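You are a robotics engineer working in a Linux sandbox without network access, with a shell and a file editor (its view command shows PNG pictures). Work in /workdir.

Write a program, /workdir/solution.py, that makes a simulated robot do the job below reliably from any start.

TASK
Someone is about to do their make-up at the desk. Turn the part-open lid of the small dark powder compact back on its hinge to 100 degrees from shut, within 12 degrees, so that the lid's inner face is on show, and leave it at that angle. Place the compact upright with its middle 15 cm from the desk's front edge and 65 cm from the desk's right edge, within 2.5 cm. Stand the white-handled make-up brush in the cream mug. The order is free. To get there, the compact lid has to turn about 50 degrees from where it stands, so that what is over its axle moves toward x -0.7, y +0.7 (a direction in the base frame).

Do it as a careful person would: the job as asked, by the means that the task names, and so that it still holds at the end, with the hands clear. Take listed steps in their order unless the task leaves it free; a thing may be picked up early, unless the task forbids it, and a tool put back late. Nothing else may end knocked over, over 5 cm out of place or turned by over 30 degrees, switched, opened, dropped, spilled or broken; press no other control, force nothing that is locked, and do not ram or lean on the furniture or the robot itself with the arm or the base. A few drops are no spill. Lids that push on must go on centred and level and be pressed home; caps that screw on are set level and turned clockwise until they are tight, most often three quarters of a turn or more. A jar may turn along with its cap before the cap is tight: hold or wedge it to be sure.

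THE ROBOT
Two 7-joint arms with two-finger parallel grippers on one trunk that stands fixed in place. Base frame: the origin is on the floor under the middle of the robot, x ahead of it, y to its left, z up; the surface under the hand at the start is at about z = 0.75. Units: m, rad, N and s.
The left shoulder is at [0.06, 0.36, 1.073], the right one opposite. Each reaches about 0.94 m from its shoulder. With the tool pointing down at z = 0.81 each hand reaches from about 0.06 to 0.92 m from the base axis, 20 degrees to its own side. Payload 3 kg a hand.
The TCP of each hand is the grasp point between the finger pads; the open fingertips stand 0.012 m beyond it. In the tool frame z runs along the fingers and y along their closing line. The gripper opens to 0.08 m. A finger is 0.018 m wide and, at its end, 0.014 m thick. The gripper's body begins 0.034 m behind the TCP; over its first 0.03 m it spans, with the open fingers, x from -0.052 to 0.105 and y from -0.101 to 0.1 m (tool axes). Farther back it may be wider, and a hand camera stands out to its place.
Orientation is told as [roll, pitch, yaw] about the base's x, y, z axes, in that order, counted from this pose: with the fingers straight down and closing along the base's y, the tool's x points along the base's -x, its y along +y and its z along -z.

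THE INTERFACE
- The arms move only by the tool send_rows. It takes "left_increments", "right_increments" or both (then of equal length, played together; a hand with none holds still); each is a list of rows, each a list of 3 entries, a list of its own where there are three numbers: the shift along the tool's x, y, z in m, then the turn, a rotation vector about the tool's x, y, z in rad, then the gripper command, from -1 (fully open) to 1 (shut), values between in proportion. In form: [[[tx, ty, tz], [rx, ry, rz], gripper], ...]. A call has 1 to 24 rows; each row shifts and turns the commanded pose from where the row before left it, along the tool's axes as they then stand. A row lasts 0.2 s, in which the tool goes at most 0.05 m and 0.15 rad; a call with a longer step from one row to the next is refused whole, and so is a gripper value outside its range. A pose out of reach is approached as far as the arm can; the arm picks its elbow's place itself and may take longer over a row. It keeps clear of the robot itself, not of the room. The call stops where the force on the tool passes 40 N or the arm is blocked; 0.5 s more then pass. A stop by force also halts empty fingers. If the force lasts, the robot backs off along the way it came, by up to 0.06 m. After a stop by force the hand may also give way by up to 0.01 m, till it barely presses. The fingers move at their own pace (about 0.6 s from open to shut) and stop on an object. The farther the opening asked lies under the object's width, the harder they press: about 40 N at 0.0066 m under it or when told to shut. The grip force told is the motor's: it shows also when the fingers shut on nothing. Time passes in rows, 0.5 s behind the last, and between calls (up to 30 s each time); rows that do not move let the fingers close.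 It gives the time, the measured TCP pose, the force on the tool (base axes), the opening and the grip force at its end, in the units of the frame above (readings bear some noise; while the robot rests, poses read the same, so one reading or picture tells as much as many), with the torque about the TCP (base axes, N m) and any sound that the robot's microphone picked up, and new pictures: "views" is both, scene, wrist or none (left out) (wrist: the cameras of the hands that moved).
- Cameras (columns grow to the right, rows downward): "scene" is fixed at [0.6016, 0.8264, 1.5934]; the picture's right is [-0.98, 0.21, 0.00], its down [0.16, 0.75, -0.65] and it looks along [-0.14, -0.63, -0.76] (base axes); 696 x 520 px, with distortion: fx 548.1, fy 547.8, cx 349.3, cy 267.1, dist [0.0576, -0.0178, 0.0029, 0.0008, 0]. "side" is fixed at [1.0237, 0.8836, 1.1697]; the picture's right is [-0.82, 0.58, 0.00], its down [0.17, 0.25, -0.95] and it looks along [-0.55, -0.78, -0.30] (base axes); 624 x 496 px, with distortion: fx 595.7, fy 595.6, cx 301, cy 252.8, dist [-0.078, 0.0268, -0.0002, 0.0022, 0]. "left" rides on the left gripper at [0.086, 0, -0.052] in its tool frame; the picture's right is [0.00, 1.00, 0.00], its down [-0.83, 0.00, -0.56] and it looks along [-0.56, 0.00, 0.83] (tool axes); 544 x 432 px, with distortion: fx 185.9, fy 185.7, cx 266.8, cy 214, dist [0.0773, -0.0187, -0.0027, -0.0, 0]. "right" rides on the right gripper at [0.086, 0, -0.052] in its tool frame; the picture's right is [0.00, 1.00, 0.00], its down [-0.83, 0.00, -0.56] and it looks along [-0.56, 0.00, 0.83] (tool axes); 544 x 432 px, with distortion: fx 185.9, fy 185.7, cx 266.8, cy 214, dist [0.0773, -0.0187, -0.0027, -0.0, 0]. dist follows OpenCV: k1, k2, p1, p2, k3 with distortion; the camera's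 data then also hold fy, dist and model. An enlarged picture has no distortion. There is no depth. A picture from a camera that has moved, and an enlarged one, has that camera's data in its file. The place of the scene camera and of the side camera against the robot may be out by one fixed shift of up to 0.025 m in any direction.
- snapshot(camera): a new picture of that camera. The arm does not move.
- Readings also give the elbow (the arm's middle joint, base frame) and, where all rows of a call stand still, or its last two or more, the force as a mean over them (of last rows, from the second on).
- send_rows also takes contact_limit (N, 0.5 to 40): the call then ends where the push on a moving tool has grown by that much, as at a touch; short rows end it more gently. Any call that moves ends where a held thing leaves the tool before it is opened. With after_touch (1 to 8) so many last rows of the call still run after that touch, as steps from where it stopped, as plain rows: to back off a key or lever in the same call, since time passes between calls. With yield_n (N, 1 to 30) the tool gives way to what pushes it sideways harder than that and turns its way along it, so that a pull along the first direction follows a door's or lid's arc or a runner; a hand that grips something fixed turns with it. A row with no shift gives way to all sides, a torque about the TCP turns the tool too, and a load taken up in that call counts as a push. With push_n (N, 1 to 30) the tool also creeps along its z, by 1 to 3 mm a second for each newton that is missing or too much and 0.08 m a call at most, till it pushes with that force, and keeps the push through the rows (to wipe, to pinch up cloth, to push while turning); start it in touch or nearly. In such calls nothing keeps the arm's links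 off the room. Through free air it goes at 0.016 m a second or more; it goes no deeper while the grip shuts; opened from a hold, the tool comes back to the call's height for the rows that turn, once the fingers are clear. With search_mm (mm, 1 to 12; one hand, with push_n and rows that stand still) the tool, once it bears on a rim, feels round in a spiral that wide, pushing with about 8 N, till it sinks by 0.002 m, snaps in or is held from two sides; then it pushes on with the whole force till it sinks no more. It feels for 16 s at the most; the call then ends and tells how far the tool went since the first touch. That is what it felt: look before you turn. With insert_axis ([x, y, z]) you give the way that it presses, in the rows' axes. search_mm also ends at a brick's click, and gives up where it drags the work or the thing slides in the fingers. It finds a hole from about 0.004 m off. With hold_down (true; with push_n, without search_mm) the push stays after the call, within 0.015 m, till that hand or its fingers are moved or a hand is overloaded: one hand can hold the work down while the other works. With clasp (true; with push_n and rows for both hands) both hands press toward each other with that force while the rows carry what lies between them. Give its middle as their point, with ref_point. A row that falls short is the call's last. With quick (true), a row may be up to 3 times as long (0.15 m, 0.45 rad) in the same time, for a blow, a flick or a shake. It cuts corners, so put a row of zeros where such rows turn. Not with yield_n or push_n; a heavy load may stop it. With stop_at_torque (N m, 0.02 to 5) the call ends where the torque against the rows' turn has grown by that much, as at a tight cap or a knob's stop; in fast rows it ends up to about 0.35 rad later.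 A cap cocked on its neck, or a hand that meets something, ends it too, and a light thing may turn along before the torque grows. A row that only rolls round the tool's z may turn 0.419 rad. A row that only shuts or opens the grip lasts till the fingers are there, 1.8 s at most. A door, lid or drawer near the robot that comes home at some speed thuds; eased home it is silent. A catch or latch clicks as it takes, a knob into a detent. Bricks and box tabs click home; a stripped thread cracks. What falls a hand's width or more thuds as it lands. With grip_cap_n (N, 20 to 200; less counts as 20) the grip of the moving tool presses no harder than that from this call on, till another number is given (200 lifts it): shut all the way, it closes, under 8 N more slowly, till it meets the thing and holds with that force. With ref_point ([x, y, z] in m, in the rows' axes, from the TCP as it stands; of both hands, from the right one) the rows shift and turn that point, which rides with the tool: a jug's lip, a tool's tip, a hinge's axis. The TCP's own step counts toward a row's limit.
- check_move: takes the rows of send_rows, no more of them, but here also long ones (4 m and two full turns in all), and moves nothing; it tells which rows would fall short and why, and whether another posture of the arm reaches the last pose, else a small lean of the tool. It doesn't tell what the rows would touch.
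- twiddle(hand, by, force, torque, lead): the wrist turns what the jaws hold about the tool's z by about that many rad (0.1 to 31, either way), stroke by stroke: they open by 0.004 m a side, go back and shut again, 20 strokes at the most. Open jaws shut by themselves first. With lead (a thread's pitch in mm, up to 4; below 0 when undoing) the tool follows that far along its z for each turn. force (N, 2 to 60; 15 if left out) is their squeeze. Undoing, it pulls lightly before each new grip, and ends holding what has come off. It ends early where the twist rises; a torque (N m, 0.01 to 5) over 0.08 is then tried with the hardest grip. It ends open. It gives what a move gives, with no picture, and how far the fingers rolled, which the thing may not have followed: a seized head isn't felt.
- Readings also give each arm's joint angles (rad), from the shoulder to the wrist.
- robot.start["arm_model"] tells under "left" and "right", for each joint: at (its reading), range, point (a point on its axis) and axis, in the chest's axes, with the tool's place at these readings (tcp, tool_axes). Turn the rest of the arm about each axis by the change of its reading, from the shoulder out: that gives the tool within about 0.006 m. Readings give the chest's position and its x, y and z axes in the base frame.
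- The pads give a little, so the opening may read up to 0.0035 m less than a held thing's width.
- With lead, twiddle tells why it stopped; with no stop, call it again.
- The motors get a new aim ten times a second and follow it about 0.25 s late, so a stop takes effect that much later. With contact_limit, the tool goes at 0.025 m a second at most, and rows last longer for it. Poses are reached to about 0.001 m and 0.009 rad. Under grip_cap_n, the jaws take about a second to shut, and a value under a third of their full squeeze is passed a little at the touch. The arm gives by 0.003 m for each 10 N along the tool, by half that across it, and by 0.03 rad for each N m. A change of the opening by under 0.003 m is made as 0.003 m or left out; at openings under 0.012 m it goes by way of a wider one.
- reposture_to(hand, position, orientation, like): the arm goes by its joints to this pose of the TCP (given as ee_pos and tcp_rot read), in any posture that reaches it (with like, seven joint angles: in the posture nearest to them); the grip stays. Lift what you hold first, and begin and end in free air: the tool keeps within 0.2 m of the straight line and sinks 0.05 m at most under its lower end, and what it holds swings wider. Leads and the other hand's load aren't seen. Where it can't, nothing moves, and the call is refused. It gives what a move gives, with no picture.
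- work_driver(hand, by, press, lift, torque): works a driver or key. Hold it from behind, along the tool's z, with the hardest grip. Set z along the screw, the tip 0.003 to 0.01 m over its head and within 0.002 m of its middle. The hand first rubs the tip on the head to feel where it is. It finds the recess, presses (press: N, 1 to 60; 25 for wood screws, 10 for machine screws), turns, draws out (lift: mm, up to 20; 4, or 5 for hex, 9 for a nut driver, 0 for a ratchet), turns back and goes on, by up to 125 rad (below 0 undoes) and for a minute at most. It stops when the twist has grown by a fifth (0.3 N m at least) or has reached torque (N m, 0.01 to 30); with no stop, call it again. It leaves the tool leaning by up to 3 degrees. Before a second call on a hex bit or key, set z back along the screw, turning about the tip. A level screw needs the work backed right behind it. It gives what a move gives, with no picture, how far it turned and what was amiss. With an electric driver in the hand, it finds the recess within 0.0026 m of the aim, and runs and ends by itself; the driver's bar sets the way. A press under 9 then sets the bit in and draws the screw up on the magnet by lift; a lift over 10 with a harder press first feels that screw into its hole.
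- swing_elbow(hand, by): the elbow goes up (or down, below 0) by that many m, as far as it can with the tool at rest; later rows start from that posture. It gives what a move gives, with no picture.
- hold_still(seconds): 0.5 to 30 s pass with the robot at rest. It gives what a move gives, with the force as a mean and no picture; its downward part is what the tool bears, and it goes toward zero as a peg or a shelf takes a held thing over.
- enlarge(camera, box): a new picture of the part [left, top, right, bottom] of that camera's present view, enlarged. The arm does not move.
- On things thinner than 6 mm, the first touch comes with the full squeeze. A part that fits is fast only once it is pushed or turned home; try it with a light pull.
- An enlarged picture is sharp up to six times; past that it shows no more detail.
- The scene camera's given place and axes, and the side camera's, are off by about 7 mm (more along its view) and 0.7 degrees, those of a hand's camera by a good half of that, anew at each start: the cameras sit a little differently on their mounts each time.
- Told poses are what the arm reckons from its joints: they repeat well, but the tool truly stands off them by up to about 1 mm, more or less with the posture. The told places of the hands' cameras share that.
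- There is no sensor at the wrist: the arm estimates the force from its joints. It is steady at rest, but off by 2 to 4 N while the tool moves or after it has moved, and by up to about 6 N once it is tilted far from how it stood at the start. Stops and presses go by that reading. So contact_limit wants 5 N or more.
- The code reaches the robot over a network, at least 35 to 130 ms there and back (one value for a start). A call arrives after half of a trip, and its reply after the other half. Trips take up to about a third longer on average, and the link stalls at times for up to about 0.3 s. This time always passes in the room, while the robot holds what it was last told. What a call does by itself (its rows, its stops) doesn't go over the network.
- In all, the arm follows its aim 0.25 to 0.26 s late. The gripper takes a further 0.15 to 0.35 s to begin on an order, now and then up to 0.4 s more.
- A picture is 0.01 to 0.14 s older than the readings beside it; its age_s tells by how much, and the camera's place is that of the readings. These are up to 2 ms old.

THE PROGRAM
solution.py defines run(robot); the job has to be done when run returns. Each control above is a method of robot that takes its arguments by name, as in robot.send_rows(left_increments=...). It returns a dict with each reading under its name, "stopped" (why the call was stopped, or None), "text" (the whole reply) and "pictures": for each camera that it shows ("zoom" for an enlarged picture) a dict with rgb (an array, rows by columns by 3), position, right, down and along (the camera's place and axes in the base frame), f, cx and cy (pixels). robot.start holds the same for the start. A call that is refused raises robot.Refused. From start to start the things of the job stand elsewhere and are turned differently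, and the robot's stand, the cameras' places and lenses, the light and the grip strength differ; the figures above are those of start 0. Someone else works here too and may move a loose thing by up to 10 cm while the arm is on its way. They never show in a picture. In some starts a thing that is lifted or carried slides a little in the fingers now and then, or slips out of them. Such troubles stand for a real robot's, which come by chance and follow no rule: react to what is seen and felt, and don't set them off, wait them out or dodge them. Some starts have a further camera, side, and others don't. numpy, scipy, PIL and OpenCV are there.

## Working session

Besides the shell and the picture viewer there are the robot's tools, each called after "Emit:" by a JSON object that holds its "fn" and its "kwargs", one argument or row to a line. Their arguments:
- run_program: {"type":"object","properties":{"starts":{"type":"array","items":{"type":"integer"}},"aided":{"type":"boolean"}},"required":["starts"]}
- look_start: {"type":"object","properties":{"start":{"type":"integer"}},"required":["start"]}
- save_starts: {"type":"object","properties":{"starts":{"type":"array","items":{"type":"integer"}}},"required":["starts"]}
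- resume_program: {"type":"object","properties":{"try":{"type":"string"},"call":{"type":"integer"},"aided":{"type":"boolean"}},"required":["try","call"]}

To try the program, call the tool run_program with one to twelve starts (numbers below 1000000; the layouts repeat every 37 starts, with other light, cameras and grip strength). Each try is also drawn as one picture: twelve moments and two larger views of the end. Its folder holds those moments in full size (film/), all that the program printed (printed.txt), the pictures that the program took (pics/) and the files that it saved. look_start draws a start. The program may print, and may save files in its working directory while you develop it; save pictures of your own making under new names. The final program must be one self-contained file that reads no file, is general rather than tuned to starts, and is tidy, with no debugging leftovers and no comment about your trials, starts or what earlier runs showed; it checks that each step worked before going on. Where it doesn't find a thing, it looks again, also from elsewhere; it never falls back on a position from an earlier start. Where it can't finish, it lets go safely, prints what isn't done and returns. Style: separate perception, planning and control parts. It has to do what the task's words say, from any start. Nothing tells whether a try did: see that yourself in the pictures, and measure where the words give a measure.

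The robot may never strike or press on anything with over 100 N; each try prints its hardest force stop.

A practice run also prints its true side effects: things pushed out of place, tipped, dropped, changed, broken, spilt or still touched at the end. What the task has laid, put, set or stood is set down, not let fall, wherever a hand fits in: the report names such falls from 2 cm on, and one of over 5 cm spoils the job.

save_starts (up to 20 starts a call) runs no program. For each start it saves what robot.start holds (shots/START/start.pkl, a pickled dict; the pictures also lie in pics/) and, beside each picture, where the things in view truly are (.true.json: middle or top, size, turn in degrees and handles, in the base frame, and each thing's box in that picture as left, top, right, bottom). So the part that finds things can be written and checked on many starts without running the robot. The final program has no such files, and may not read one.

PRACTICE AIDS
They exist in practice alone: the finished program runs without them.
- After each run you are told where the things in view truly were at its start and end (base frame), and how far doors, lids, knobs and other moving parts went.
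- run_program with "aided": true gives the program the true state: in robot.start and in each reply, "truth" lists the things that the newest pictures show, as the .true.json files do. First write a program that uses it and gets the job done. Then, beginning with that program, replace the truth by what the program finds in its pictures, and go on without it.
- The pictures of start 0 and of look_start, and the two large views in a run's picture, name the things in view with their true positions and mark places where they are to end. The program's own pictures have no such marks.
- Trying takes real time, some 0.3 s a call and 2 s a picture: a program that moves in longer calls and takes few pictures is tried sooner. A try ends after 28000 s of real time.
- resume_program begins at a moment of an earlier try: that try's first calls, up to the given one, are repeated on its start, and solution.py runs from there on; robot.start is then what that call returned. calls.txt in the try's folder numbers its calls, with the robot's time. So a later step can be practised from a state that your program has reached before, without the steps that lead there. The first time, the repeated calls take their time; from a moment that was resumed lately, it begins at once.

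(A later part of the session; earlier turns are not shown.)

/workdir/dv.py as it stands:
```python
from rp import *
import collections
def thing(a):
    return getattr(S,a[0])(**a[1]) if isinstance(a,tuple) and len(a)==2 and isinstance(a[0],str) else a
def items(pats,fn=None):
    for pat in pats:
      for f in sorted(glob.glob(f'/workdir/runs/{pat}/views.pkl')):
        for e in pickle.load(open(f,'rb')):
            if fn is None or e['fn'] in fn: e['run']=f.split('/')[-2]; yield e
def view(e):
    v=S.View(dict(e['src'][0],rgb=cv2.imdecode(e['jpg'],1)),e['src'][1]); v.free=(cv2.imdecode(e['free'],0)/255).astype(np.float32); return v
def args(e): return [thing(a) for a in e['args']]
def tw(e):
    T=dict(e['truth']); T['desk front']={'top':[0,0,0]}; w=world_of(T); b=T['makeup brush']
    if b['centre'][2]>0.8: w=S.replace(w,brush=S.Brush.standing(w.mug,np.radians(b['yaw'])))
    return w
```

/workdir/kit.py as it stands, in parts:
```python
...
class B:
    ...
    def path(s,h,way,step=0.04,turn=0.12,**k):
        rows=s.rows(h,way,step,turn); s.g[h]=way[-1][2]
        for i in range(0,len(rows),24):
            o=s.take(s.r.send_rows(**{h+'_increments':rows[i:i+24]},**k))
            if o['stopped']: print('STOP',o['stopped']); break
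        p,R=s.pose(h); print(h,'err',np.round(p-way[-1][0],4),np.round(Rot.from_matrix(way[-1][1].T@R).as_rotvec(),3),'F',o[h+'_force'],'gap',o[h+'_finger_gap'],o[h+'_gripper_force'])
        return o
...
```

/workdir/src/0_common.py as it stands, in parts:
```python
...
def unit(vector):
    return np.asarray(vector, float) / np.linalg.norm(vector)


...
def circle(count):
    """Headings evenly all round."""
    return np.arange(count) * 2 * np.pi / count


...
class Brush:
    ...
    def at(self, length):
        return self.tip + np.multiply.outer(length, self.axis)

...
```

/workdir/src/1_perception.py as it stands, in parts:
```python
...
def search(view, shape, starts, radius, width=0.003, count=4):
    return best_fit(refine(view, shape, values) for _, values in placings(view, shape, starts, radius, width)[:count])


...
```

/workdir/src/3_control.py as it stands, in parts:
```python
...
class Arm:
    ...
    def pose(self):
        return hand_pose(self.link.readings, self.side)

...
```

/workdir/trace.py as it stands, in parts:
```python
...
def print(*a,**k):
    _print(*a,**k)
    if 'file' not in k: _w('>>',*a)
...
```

View /workdir/v/s.png

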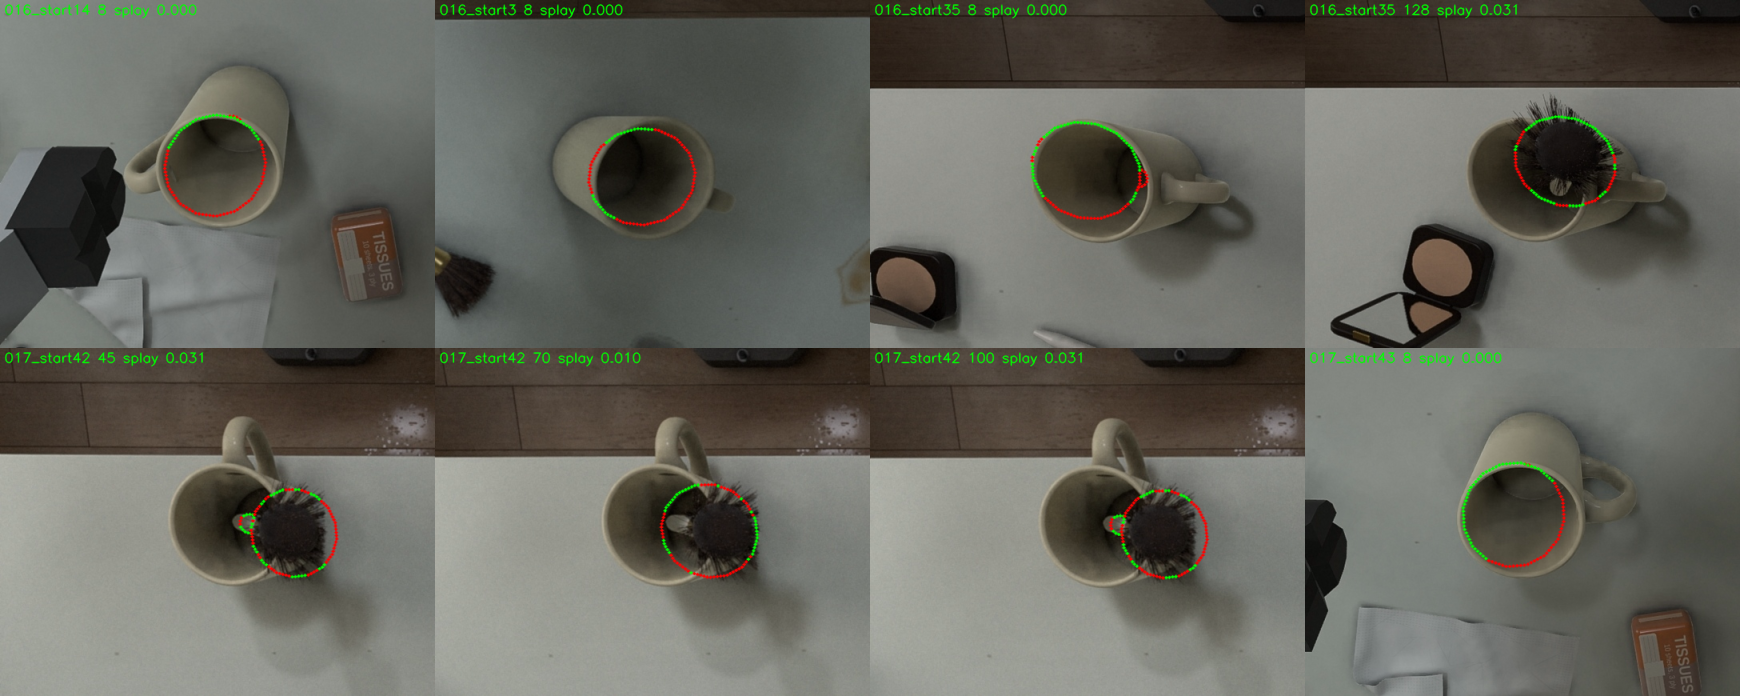

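```bash
cd /workdir && cat > /tmp/a.py <<'E'
import sys; sys.path.insert(0,'/workdir')
from dv import *
R=[]
for e in items(['016*','017*'],['find_standing_brush']):
    v=view(e); mug=args(e)[0]; w=tw(e)
    starts=[(mug.x,mug.y,h,s) for h in S.circle(48) for s in (0.031,0.02,0.01,0.0)]
    f=S.search(v,S.STANDING_SHAPE,starts,0.003); b=f.thing
    ang=np.degrees(np.arccos(S.unit(v.pose.point-b.at(0.13))@b.axis))
    R.append((w.brush.stands,round(f.match,2),round(ang),round(f.merit),round(f.in_view,2),e['run'][4:],e['call']))
for r in sorted(R):
    if not r[0] or r[1]<0.74: print(*r)
E
OMP_NUM_THREADS=1 python3 /tmp/a.py
```

```text
False 0.09 8 -27 1.0 start21 42
False 0.11 50 -41 0.67 start33 10
False 0.14 11 -23 1.0 start1 8
False 0.14 16 -25 1.0 start9 8
False 0.15 6 -22 1.0 start4 8
False 0.16 12 -21 1.0 start41 8
False 0.16 17 -23 1.0 start45 8
False 0.17 11 -20 1.0 start38 8
False 0.17 20 -24 1.0 start46 8
False 0.21 9 -16 1.0 start42 8
False 0.22 7 -16 1.0 start47 8
False 0.25 3 -13 1.0 start39 8
False 0.41 6 1 1.0 start29 8
False 0.43 13 3 1.0 start48 8
False 0.46 17 6 1.0 start7 8
False 0.46 22 7 1.0 start40 8
False 0.5 11 9 1.0 start21 8
False 0.5 18 10 1.0 start14 29
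False 0.53 11 11 1.0 start44 8
False 0.53 16 13 1.0 start14 8
False 0.53 17 13 1.0 start14 61
False 0.54 12 13 1.0 start37 8
False 0.54 13 13 1.0 start43 8
False 0.55 11 13 1.0 start3 8
False 0.56 16 17 1.0 start35 8
False 0.66 15 5 0.18 start33 9
True 0.45 19 5 1.0 start42 70
True 0.47 18 7 1.0 start42 130
True 0.47 19 7 1.0 start42 45
True 0.47 19 7 1.0 start42 100
True 0.57 10 15 1.0 start35 47
True 0.57 12 15 1.0 start35 128
True 0.59 9 17 1.0 start35 73
True 0.59 10 17 1.0 start35 101
True 0.71 51 44 1.0 start48 39
True 0.73 34 42 1.0 start45 50
True 0.73 37 42 1.0 start29 94
```

```bash
cd /workdir && wc -l src/*.py && cat src/0_common.py && cat build.sh ed.py
```

```text
  221 src/0_common.py
  432 src/1_perception.py
  440 src/2_planning.py
  512 src/3_control.py
 1605 total
"""Stand the make-up brush in the mug, open the powder compact and put it in its place.

The file has four parts: the shapes of the things, perception (pictures in, places out),
planning (places in, hand poses out) and control (which alone talks to the robot).
"""
from collections import Counter
from dataclasses import dataclass, replace
from itertools import product
from typing import Callable

import cv2
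import numpy as np
from scipy.optimize import least_squares
from scipy.spatial.transform import Rotation

# ======================================================================================
# The job and the shapes of the things (m, rad)
# ======================================================================================

DESK_Z = 0.75
GOAL_FROM_FRONT, GOAL_FROM_RIGHT = 0.15, 0.65
PLACE_AIM, PLACE_LIMIT = 0.010, 0.025
LID_START, LID_GOAL = np.radians(50), np.radians(100)
LID_AIM, LID_LIMIT = np.radians(6), np.radians(12)

COMPACT_HALF, COMPACT_CORNER = 0.031, 0.012
BASE_HEIGHT, LID_THICKNESS, POWDER_RADIUS = 0.014, 0.0075, 0.0254
LID_STOP = np.radians(115)

MUG_RADIUS, MUG_BORE, MUG_HEIGHT, MUG_FLOOR, MUG_HANDLE_REACH = 0.039, 0.035, 0.095, 0.007, 0.078

# Lengths along the brush count from the tip of its handle.
FERRULE_START, FERRULE_END, HEAD_MIDDLE, BRUSH_LENGTH = 0.097, 0.132, 0.153, 0.173
HANDLE_RADIUS, HEAD_RADIUS = 0.007, 0.0155
LYING_TIP_HEIGHT, LYING_PITCH = 0.004, np.radians(4)

UP = np.array([0.0, 0.0, 1.0])
SIDES = ("left", "right")


class Trouble(Exception):
    """A step cannot go on as planned."""


def unit(vector):
    return np.asarray(vector, float) / np.linalg.norm(vector)


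def level(angle):
    """The horizontal unit vector with this heading."""
    return np.array([np.cos(angle), np.sin(angle), 0.0])


def circle(count):
    """Headings evenly all round."""
    return np.arange(count) * 2 * np.pi / count


def wrap(angle):
    return (angle + np.pi) % (2 * np.pi) - np.pi


def turn(axis, angle):
    return Rotation.from_rotvec(np.asarray(axis) * angle).as_matrix()


def frame(z, x):
    """Axes (as columns) with this z, and with x as near to the given one as can be."""
    z = unit(z)
    x = unit(x - z * (x @ z))
    return np.column_stack([x, np.cross(z, x), z])


@dataclass(frozen=True)
class Pose:
    point: np.ndarray
    axes: np.ndarray

    def shifted(self, offset):
        return Pose(self.point + offset, self.axes)

    def backed(self, distance):
        return self.shifted(-distance * self.axes[:, 2])

    def turned(self, centre, rotation):
        return Pose(centre + rotation @ (self.point - centre), rotation @ self.axes)

    def to_base(self, points):
        return self.point + points @ self.axes.T

    def to_local(self, points):
        return (points - self.point) @ self.axes


@dataclass(frozen=True)
class Desk:
    corner: np.ndarray      # front right corner of the top
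    heading: float          # from the front edge toward the back

    def point(self, from_front, from_right):
        return self.corner + from_front * level(self.heading) + from_right * level(self.heading + np.pi / 2)

    def from_front(self, points):
        return (points - self.corner) @ level(self.heading)

    def from_right(self, points):
        return (points - self.corner) @ level(self.heading + np.pi / 2)

    @property
    def goal(self):
        return self.point(GOAL_FROM_FRONT, GOAL_FROM_RIGHT)


@dataclass(frozen=True)
class Compact:
    x: float
    y: float
    heading: float          # from the hinge toward the clasp
    lid: float              # angle from shut

    @property
    def foot(self):
        return np.array([self.x, self.y, DESK_Z])

    @property
    def middle(self):
        return self.foot + 0.03 * UP

    @property
    def base_pose(self):
        return Pose(self.foot, frame(UP, level(self.heading)))

    @property
    def hinge(self):
        return self.foot - COMPACT_HALF * level(self.heading) + BASE_HEIGHT * UP

    @property
    def hinge_axis(self):
        """The lid opens by a positive turn about this."""
        return level(self.heading - np.pi / 2)

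    @property
    def lid_pose(self):
        """At the middle of the lid's inner face, with x toward the clasp and z outward."""
        return self.base_pose.shifted(BASE_HEIGHT * UP).turned(self.hinge, turn(self.hinge_axis, self.lid))


@dataclass(frozen=True)
class Mug:
    x: float
    y: float
    handle: float = None    # heading of the handle, where it was seen

    @property
    def foot(self):
        return np.array([self.x, self.y, DESK_Z])

    @property
    def middle(self):
        return self.foot + MUG_HEIGHT / 2 * UP

    @property
    def rim(self):
        return self.foot + MUG_HEIGHT * UP

    @property
    def pose(self):
        return Pose(self.foot, frame(UP, level(self.handle)))


@dataclass(frozen=True)
class Brush:
    tip: np.ndarray
    axis: np.ndarray        # from the handle's tip toward the bristles

    @classmethod
    def lying(cls, x, y, heading):
        """On the desk, with the start of the ferrule over (x, y)."""
        axis = np.cos(LYING_PITCH) * level(heading) + np.sin(LYING_PITCH) * UP
        tip = np.array([x, y, DESK_Z + LYING_TIP_HEIGHT]) - FERRULE_START * axis * [1, 1, 0]
        return cls(tip, axis)

    @classmethod
    def standing(cls, mug, heading, splay=MUG_BORE - 0.006):
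        """At rest in the mug: the handle on the rim, the tip `splay` from the middle toward the opposite wall."""
        tip = mug.foot + (MUG_FLOOR + 0.001) * UP - splay * level(heading)
        return cls(tip, unit(mug.rim + (MUG_BORE - 0.008) * level(heading) - tip))

    def at(self, length):
        return self.tip + np.multiply.outer(length, self.axis)

    @property
    def middle(self):
        return self.at(FERRULE_START)

    @property
    def heading(self):
        return np.arctan2(self.axis[1], self.axis[0])

    @property
    def stands(self):
        return self.axis[2] > 0.5


@dataclass(frozen=True)
class World:
    desk: Desk = None
    compact: Compact = None
    mug: Mug = None
    brush: Brush = None

    @property
    def missing(self):
        return [name for name, thing in vars(self).items() if thing is None]


# The hand camera's place and its right, down and viewing directions, in the tool frame.
HAND_CAMERA = Pose(np.array([0.086, 0.0, -0.052]),
                   np.column_stack([[0, 1, 0], unit([-0.828, 0, -0.561]), unit([-0.561, 0, 0.828])]))


#!/bin/bash
cd /workdir; cat src/0_common.py src/1_perception.py src/2_planning.py src/3_control.py "$@" > solution.py; python3 -m py_compile solution.py
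def sub(f,a,b):
    f={'c':'src/0_common.py','p':'src/1_perception.py','l':'src/2_planning.py','k':'src/3_control.py'}.get(f,f)
    s=open('/workdir/'+f).read(); assert s.count(a)==1,(f,a,s.count(a)); open('/workdir/'+f,'w').write(s.replace(a,b))
```

```bash
cd /workdir && sed -n 1,330p src/1_perception.py
```

```text
# ======================================================================================
# Perception
# ======================================================================================

# Weights on the logarithms of red, green and blue. Contrasts in them depend on neither light nor colour cast.
LAYERS = {"light": (0.3, 0.5, 0.2), "red": (1, 0, 0), "blue": (0, 0, 1),
          "yellow": (0.5, 0.5, -1), "cream": (0.5, 0.6, -1), "ruddy": (1, -1, 0)}
DARK = {"red": -0.5}
CREAM = {"cream": 0.08, "light": 0.7}       # yellower than the desk, and lighter than what lies beyond it


def sample(image, pixels, border):
    grid = np.atleast_2d(pixels).astype(np.float32)
    grid = grid.reshape(-1, *grid.shape[-2:])
    return cv2.remap(image, grid, None, cv2.INTER_LINEAR, borderMode=border).reshape(pixels.shape[:-1])


class View:
    """A picture with the geometry of its camera.

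    `shift` corrects the camera's place, in its own axes; `blockers` are point clouds of what may be in the way.
    """

    def __init__(self, picture, shift=(0.0, 0.0, 0.0), blockers=()):
        self.rgb, self.layers = picture["rgb"], {}
        axes = np.column_stack([unit(picture[key]) for key in ("right", "down", "along")])
        self.pose = Pose(np.array(picture["position"]) + axes @ shift, axes)
        self.focal = np.array([picture["f"], picture.get("fy", picture["f"])])
        self.centre = np.array([picture["cx"], picture["cy"]])
        self.distortion = np.array(picture.get("dist", np.zeros(5)), float)
        self.size = np.array(self.rgb.shape[1::-1])
        self.free = np.ones(self.rgb.shape[:2], np.float32)
        for points in blockers:
            points = points[self.pose.to_local(points)[:, 2] > 0.015]
            if len(points) > 2:
                cv2.fillConvexPoly(self.free, cv2.convexHull(self.project(points).astype(np.int32)), 0.0)

    def project(self, points):
        local = self.pose.to_local(points)
        x, y = np.moveaxis(local[..., :2] / np.maximum(local[..., 2:], 1e-3), -1, 0)
        if self.distortion.any():
            k1, k2, p1, p2, _ = self.distortion
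            r2 = np.minimum(x * x + y * y, 3.2)
            gain = 1 + k1 * r2 + k2 * r2 * r2 + np.clip(2 * (p1 * y + p2 * x), -0.1, 0.1)
            x, y = x * gain + p2 * r2, y * gain + p1 * r2
        return np.stack([x, y], -1) * self.focal + self.centre

    def scale(self, point):
        """Pixels per metre at this point."""
        return self.focal[0] / max(self.pose.to_local(point)[2], 0.02)

    def read(self, layer, pixels, blur=0.0):
        key = layer, max(round(blur, 1), 0.3)
        if key not in self.layers:
            logs = np.log(cv2.GaussianBlur(self.rgb.astype(np.float32), (0, 0), 0.7) + 12)
            self.layers[key] = cv2.GaussianBlur(logs @ np.float32(LAYERS[layer]), (0, 0), key[1])
        return sample(self.layers[key], pixels, cv2.BORDER_REPLICATE)

    def sees(self, pixels):
        return sample(self.free, pixels, cv2.BORDER_CONSTANT) > 0.99

    def covers(self, point):
        """Whether the point lies well within the picture."""
        pixel = self.project(point)
        return self.pose.to_local(point)[2] > 0.02 and min(pixel) > 12 and min(self.size - pixel) > 12


# ---- fitting the outline of a shape to a picture -------------------------------------

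@dataclass(frozen=True)
class Part:
    """How a convex part of a thing stands out."""
    contrasts: dict         # inside less outside in layers of the picture, any one of which will do; or none
    hidden_by: tuple = ()   # the numbers of the parts against which its outline is lost


@dataclass(frozen=True)
class Shape:
    parts: tuple
    build: Callable         # parameters, x and y first -> the thing
    corners: Callable       # the thing -> the corner points of each part
    spread: tuple           # how far each parameter may be expected to be off

    def solids(self, values):
        return self.corners(self.build(*values))


@dataclass(frozen=True)
class Fit:
    thing: object
    match: float            # how well the picture bears out the outline that is in view: 1 fully, 0 as by chance
    in_view: float          # share of the outline that is in view
    merit: float            # grows with the length of outline that is borne out

    def accepted(self, match, in_view=0.6):
        """The thing, if the fit is this good."""
        return self.thing if self.match >= match and self.in_view >= in_view else None


def outward(sides):
    """Unit normals to the sides of a convex hull."""
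    return sides @ [[0, -1], [1, 0]] / (np.linalg.norm(sides, axis=1, keepdims=True) + 1e-9)


def encloses(rim, pixels):
    """Whether pixels lie within a closed convex polygon."""
    return (((rim[:-1] - pixels[:, None]) * outward(np.diff(rim, axis=0))).sum(-1) >= 0).all(1)


class Outline:
    """Points on the visible outline of a shape, tied to its corners so that they move with the parameters."""

    def __init__(self, view, shape, values, spacing=0.002):
        self.view, self.shape = view, shape
        solids = shape.solids(values)
        self.scale = view.scale(np.vstack(solids).mean(0))
        corners = [view.project(solid).astype(np.float32) for solid in solids]
        hulls = [cv2.convexHull(pixels, returnPoints=False)[:, 0] for pixels in corners]
        rims = [pixels[np.append(hull, hull[0])] for pixels, hull in zip(corners, hulls)]
        first, columns = 0, []
        for number, (part, hull, rim) in enumerate(zip(shape.parts, hulls, rims)):
            sides = np.diff(rim, axis=0)
            ends = np.append(0, np.cumsum(np.linalg.norm(sides, axis=1)))
            count = int(np.clip(ends[-1] / (spacing * self.scale), 4, 400))
            steps = np.interp((np.arange(count) + 0.5) / count * ends[-1], ends, np.arange(len(ends)))
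            side, share = steps.astype(int) % len(sides), steps % 1
            normals = outward(sides[side])
            pixels, keep = rim[side] + share[:, None] * sides[side], np.full(count, bool(part.contrasts))
            for other, margin in product(part.hidden_by, (0.0, 0.002)):
                keep &= ~encloses(rims[other], pixels + margin * self.scale * normals)
            own = first + hull[side], first + np.roll(hull, -1)[side], share, normals, np.full(count, number)
            columns.append([column[keep] for column in own])
            first += len(solids[number])
        self.starts, self.ends, self.shares, self.normals, self.numbers = map(np.concatenate, zip(*columns))

    def points(self, values):
        corners = np.vstack(self.shape.solids(values))
        return corners[self.starts] + self.shares[:, None] * (corners[self.ends] - corners[self.starts])

    def drops(self, pixels, across, blur):
        """The contrast (1: as expected) across the outline at pixels, given as one column for each point."""
        drops = np.full(pixels.shape[:-1], -np.inf)
        for number, part in enumerate(self.shape.parts):
            own = self.numbers == number
            for layer, contrast in part.contrasts.items() if own.any() else ():
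                inside, outside = (self.view.read(layer, pixels[..., own, :] + offset * self.normals[own], blur)
                                   for offset in (-across, across))
                drops[..., own] = np.maximum(drops[..., own], (inside - outside) / contrast)
        return drops

    def contrasts(self, points, width):
        """The contrast across the outline (1: as expected) and what is in view, for many placings at once."""
        pixels, across = self.view.project(points), float(np.clip(round(width * self.scale), 1.5, 24))
        return np.clip(self.drops(pixels, across, across / 2), -1, 1), self.view.sees(pixels)

    def edges(self, values, reach):
        """For each point the nearest clear edge across the outline, and whether there is one."""
        pixels, step = self.view.project(self.points(values)), max(0.5, 0.00025 * self.scale)
        count = int(max(reach * self.scale / step, 4))
        offsets = step * np.arange(-count, count + 1)
        drops = self.drops(pixels + offsets[:, None, None] * self.normals, 3 * step, step)
        liking = drops / np.sqrt(np.abs(drops) + 0.5) * (1 - 0.5 * (offsets / offsets[-1]) ** 2)[:, None]
        best = np.clip(liking.argmax(0), 1, len(offsets) - 2)
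        before, peak, after = (drops[best + k, np.arange(len(pixels))] for k in (-1, 0, 1))
        fine = np.clip(0.5 * (after - before) / np.maximum(2 * peak - before - after, 1e-6), -2, 2)
        found = self.view.sees(pixels) & (peak > 0.3) & (abs(fine) < 2)
        return pixels + (offsets[best] + step * fine)[:, None] * self.normals, found

    def misses(self, values, targets):
        return ((self.view.project(self.points(values)) - targets) * self.normals).sum(1) / self.scale


def merit(contrasts, seen):
    return ((contrasts - 0.4) * seen).sum(-1)


def refine(view, shape, values):
    """Moves a shape until its outline lies on the edges in the picture."""
    spread = np.array(shape.spread)
    for reach in (0.004, 0.003, 0.002, 0.0015):
        outline, start = Outline(view, shape, values), values
        targets, found = outline.edges(values, reach)

        def errors(trial):
            return np.append(outline.misses(trial, targets)[found] / (reach / 4), (trial - start) / spread)

        values = least_squares(errors, start, x_scale=spread, loss="cauchy", max_nfev=8).x
    outline = Outline(view, shape, values)
    contrasts, seen = outline.contrasts(outline.points(values), 0.002)
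    return Fit(shape.build(*values), contrasts[seen].sum() / max(seen.sum(), 1), seen.mean(), merit(contrasts, seen))


def placings(view, shape, starts, radius, width):
    """Each start moved to its best place within the radius, as (merit, parameters), the best first."""
    ticks = width * np.arange(-int(radius / width), int(radius / width) + 1)
    shifts = np.array([(x, y, 0.0) for x, y in product(ticks, ticks) if np.hypot(x, y) <= radius + width])
    trials = []
    for start in np.array(starts, float):
        outline = Outline(view, shape, start, 0.006)
        merits = merit(*outline.contrasts(outline.points(start) + shifts[:, None], width))
        trials.append((merits.max(), np.concatenate([start[:2] + shifts[merits.argmax(), :2], start[2:]])))
    return sorted(trials, key=lambda trial: -trial[0])


def best_fit(fits):
    return max(fits, key=lambda fit: fit.merit)


def search(view, shape, starts, radius, width=0.003, count=4):
    return best_fit(refine(view, shape, values) for _, values in placings(view, shape, starts, radius, width)[:count])


# ---- the camera on its mount ---------------------------------------------------------

# The dark pad of a fully open finger as the hand camera sees it, in the tool frame.
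PAD_CORNERS = np.array([[0.009, y, z] for y, z in ((0.0385, 0.0105), (0.0495, 0.0105), (0.0495, -0.0045),
                                                   (0.0400, -0.0133), (0.0335, -0.0133), (0.0335, 0.0020))])


def find_camera_shift(picture, tool):
    """How far the hand camera sits off its given place, judged by the open fingers; None if they aren't made out."""
    view = View(picture)
    pads = [tool.to_base(PAD_CORNERS * [1, sign, 1]) for sign in (1, -1)]
    shape = Shape((Part(DARK),) * 2, lambda *offset: np.array(offset),
                  lambda offset: [pad + offset for pad in pads], (0.01,) * 3)
    starts = np.outer(np.arange(-0.015, 0.016, 0.003), UP)
    offset = search(view, shape, starts, 0.012, 0.0015, 2).accepted(0.6)
    return None if offset is None else -offset @ view.pose.axes


# ---- the desk ------------------------------------------------------------------------

def edge_strength(views, lines, inward, width):
    """How plainly lines (given as points along them) part the light desk from darker ground."""
    total, count = 0.0, 0
    for view in views:
        inner, outer = view.project(lines + width * inward), view.project(lines - width * inward)
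        seen = view.sees(inner) & view.sees(outer)
        total = total + (np.tanh(2 * (view.read("light", inner) - view.read("light", outer))) * seen).sum(-1)
        count = count + seen.sum(-1)
    return total / np.maximum(count, 0.6 * lines.shape[-2])


def find_front_edge(views):
    """A point of the desk's front edge, the heading from there to the back, and how plain the edge is."""
    point, heading = np.array([0.5, 0.0, DESK_Z]), 0.0
    for reach, swing, steps, width in ((0.25, 0.15, 100, 0.005), (0.008, 0.012, 32, 0.003)):
        trials = []
        for angle in heading + np.linspace(-swing, swing, 31):
            starts = point + np.outer(np.linspace(-reach, reach, steps), level(angle))
            lines = starts[:, None] + np.outer(np.linspace(-0.45, 0.45, 60), level(angle + np.pi / 2))
            strengths = edge_strength(views, lines, level(angle), width)
            trials.append((starts[strengths.argmax()], angle, strengths.max()))
        point, heading, strength = max(trials, key=lambda trial: trial[2])
    return point, heading, strength


def find_desk(views):
    """The right edge is the first plain one on the way out along the front edge."""
    point, heading, strength = find_front_edge(views)
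    left = level(heading + np.pi / 2)
    corners = point - np.outer(np.arange(0.3, 1.1, 0.0005), left)
    lines = corners[:, None] + np.outer(np.linspace(0.02, 0.24, 40), level(heading))
    strengths = edge_strength(views, lines, left, 0.004)
    plain = np.flatnonzero(strengths > max(0.3, 0.6 * strengths.max()))
    if strength < 0.4 or not len(plain):
        return None
    return Desk(corners[plain[0] + strengths[plain[0]:plain[0] + 24].argmax()], heading)


# ---- the shapes of the things --------------------------------------------------------

def lathe(*profile, count=36):
    """The corners of a round solid, from (radius, height) pairs."""
    return np.array([radius * level(angle) + height * UP for radius, height in profile for angle in circle(count)])


def slab(low, high, bevel=0.001):
    """The corners of one half of the compact: a rounded square with eased edges."""
    rounding = lathe((COMPACT_CORNER - bevel, low), (COMPACT_CORNER, low + bevel), (COMPACT_CORNER, high - bevel),
                     (COMPACT_CORNER - bevel, high), count=20) @ turn(UP, np.pi / 20)
    return rounding + np.sign(rounding) * [1, 1, 0] * (COMPACT_HALF - COMPACT_CORNER)


BASE, LID, POWDER = slab(0, BASE_HEIGHT), slab(0.0005, LID_THICKNESS), lathe((POWDER_RADIUS, BASE_HEIGHT))
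MUG_BODY = lathe((MUG_RADIUS - 0.003, 0), (MUG_RADIUS, 0.005), (MUG_RADIUS, MUG_HEIGHT - 0.001))
MUG_MOUTH = lathe((MUG_BORE + 0.0005, MUG_HEIGHT - 0.001))
MUG_TOP = lathe((MUG_RADIUS + 0.004, 0.055), (MUG_RADIUS + 0.004, MUG_HEIGHT + 0.004))
MUG_HANDLE = np.vstack([lathe((0.003, -0.005), (0.006, 0), (0.003, 0.005), count=8) + [reach, 0, height]
                        for reach, height in ((0.036, 0.078), (0.051, 0.08), (0.063, 0.073), (0.0705, 0.056),
                                              (0.067, 0.038), (0.054, 0.02), (0.036, 0.011))])
WHOLE_HANDLE = lathe((0.0033, 0), (HANDLE_RADIUS, 0.02), (0.0063, FERRULE_START), count=12)
UPPER_HANDLE = lathe((HANDLE_RADIUS, 0.055), (0.0063, FERRULE_START), count=12)
FERRULE = lathe((0.006, FERRULE_START), (0.0102, FERRULE_END), count=12)
BRISTLES = lathe((0.012, FERRULE_END), (0.024, 0.165), (0.012, BRUSH_LENGTH), count=16)


def compact_corners(compact):
    base = compact.base_pose
    return base.to_base(BASE), compact.lid_pose.to_base(LID), base.to_base(POWDER)


def brush_corners(brush):
    pose = Pose(brush.tip, frame(brush.axis, level(brush.heading + np.pi / 2)))
    parts = UPPER_HANDLE if brush.stands else WHOLE_HANDLE, FERRULE, BRISTLES
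    return [np.maximum(pose.to_base(part), [-np.inf, -np.inf, DESK_Z]) for part in parts]


COMPACT_SHAPE = Shape((Part(DARK, (1,)), Part(DARK, (0,)), Part({"red": 0.5}, (1,))),
                      Compact, compact_corners, (0.01, 0.01, 0.2, 0.2))
MUG_SHAPE = Shape((Part(CREAM), Part({"blue": -0.12})),
                  Mug, lambda mug: (MUG_BODY + mug.foot, MUG_MOUTH + mug.foot), (0.01, 0.01))
MUG_FOOT_SHAPE = Shape((Part(CREAM, (1,)), Part({})),
                       Mug, lambda mug: (MUG_BODY + mug.foot, MUG_TOP + mug.foot), (0.01, 0.01))
HANDLE_SHAPE = Shape((Part(CREAM), Part(CREAM, (0,))),
                     Mug, lambda mug: (MUG_BODY + mug.foot, mug.pose.to_base(MUG_HANDLE)), (0.01, 0.01, 0.2))
LYING_SHAPE = Shape((Part({"light": 0.12}, (1, 2)), Part({"yellow": 0.25}, (2,)), Part(DARK)),
                    Brush.lying, brush_corners, (0.01, 0.01, 0.2))
STANDING_SHAPE = Shape((Part({"yellow": -0.1}, (1, 2)), Part({"yellow": 0.15}, (2,)), Part(DARK)),
                       lambda x, y, *lean: Brush.standing(Mug(x, y), *lean), brush_corners, (0.002, 0.002, 0.2, 0.005))


# ---- where to look closer ------------------------------------------------------------

def distinct(ranked):
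    """The places of (merit, place) pairs, the best first, without those close to a better one."""
    places = []
    for _, place in sorted(ranked, key=lambda pair: -pair[0]):
        if all(np.linalg.norm(place - other) > 0.03 for other in places):
            places.append(place)
```

```bash
cd /workdir && sed -n 330,440p src/1_perception.py
```

```text
            places.append(place)
    return places


def mug_spots(views, desk):
    """Places on the desk where the mug may stand, the likeliest first."""
    tiles = [desk.point(depth, along) for depth in np.arange(0.07, 0.4, 0.1) for along in np.arange(0.07, 1.5, 0.1)]
    ranked = []
    for view in views:
        starts = [tile[:2] for tile in tiles if view.covers(tile) and np.linalg.norm(tile - view.pose.point) < 0.65]
        ranked += [(score, Mug(*values).middle) for score, values in placings(view, MUG_SHAPE, starts, 0.07, 0.0035)]
    return distinct(ranked)[:3]


def dark_spots(views, desk):
    """Places on the desk that may hold the compact or the bristles, the likeliest first."""
    step, ranked = 0.004, []
    depths, alongs = np.meshgrid(np.arange(0.006, 0.46, step), np.arange(0.01, 1.5, step), indexing="ij")
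    points = desk.point(depths[..., None], alongs[..., None])
    for view in views:
        pixels = view.project(points)
        seen = view.sees(pixels)
        bare = seen & (depths < 0.25)
        if not bare.any():
            continue
        red, ruddy = (np.where(seen, values - np.median(values[bare]), 0.0)
                      for values in (view.read("red", pixels), view.read("ruddy", pixels)))
        ground = cv2.medianBlur(np.clip(128 + 60 * red, 0, 255).astype(np.uint8), 35) / 60 - 128 / 60
        dark = seen & (red - ground < -0.55) & (ruddy > -0.12) & (ruddy < 0.5)
        weight, share = (cv2.GaussianBlur(np.float32(mask), (0, 0), 0.018 / step) for mask in (seen, dark))
        share /= np.maximum(weight, 0.6)
        for cell in zip(*np.nonzero((share == cv2.dilate(share, np.ones((19, 19)))) & (share > 0.1))):
            ray = view.pose.point - points[cell]
            ranked.append((share[cell] - 4 * max(0.0, depths[cell] - 0.3), points[cell] + 0.025 * ray / ray[2]))
    return distinct(ranked)[:7]


def others_first(spots, taken):
    """The spots, with those last that a thing at `taken` accounts for."""
    return sorted(spots, key=lambda spot: taken is not None and np.linalg.norm((spot - taken)[:2]) < 0.05)


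# ---- making a thing out in a close view; each gives None if it isn't there -----------

def find_compact(view, near, known=None):
    """Where the outline leaves the lid's angle in doubt, the angle that it was last `known` to have decides."""
    def search_at(lid, count):
        return search(view, COMPACT_SHAPE, [(*near[:2], heading, lid) for heading in circle(24)], 0.048, 0.004, count)

    expected = known.lid if known else LID_START
    fits = [search_at(expected, 5)]
    if fits[0].match < 0.93 or abs(fits[0].thing.lid - expected) > 0.15:
        fits += [search_at(lid, 2) for lid in np.linspace(0, LID_STOP, 9)]
    fit = max(fits, key=lambda fit: fit.merit - 15 * abs(fit.thing.lid - expected))
    return fit.accepted(0.72) if -0.1 < fit.thing.lid < LID_STOP + 0.15 else None


def find_mug(view, near):
    mug = search(view, MUG_SHAPE, [near[:2]], 0.05, 0.002).accepted(0.6)
    if mug is None:
        return None
    trials = []
    for values in ((mug.x, mug.y, heading) for heading in circle(72)):
        outline = Outline(view, HANDLE_SHAPE, values)
        contrasts, seen = outline.contrasts(outline.points(values), 0.003)
        trials.append((merit(contrasts, seen & (outline.numbers == 1)), Mug(*values)))
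    score, with_handle = max(trials, key=lambda trial: trial[0])
    return with_handle if score > 4 else mug


def find_lying_brush(view, head, mug):
    starts = [(*(head - (HEAD_MIDDLE - FERRULE_START) * level(heading))[:2], heading) for heading in circle(72)]
    brush = search(view, LYING_SHAPE, starts, 0.03).accepted(0.62)
    if brush and mug:
        gaps = np.linalg.norm((brush.at(np.linspace(0, HEAD_MIDDLE, 20)) - mug.foot)[:, :2], axis=1)
        return brush if gaps.min() > MUG_BORE - 0.003 else None
    return brush


def find_standing_brush(view, mug, known=None):
    """Less is asked of the picture where the brush is `known` to have stood like that before."""
    starts = [(mug.x, mug.y, heading, splay) for heading in circle(48) for splay in (0.031, 0.02, 0.01, 0.0)]
    fit = search(view, STANDING_SHAPE, starts, 0.003)
    as_before = known is not None and known.stands and known.axis @ fit.thing.axis > 0.97
    return fit.accepted(0.42 if as_before else 0.66, 0.5)


def track(view, thing, radius=0.012):
    """Fits a known thing anew, near to where it was."""
    if isinstance(thing, Compact):
        return search(view, COMPACT_SHAPE, [(thing.x, thing.y, thing.heading, thing.lid)], radius)
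    if isinstance(thing, Mug):
        sees_mouth = unit(view.pose.point - thing.rim)[2] > 0.3
        return search(view, MUG_SHAPE if sees_mouth else MUG_FOOT_SHAPE, [(thing.x, thing.y)], radius)
    return search(view, LYING_SHAPE, [(*thing.middle[:2], thing.heading)], radius)


def alike(thing, other, distance):
    """Whether two sightings of a thing agree in place and in how it is turned."""
    turned = 0.0 if isinstance(thing, Mug) else abs(wrap(thing.heading - other.heading))
    return np.linalg.norm(thing.middle - other.middle) < distance and turned < distance / 0.06
```

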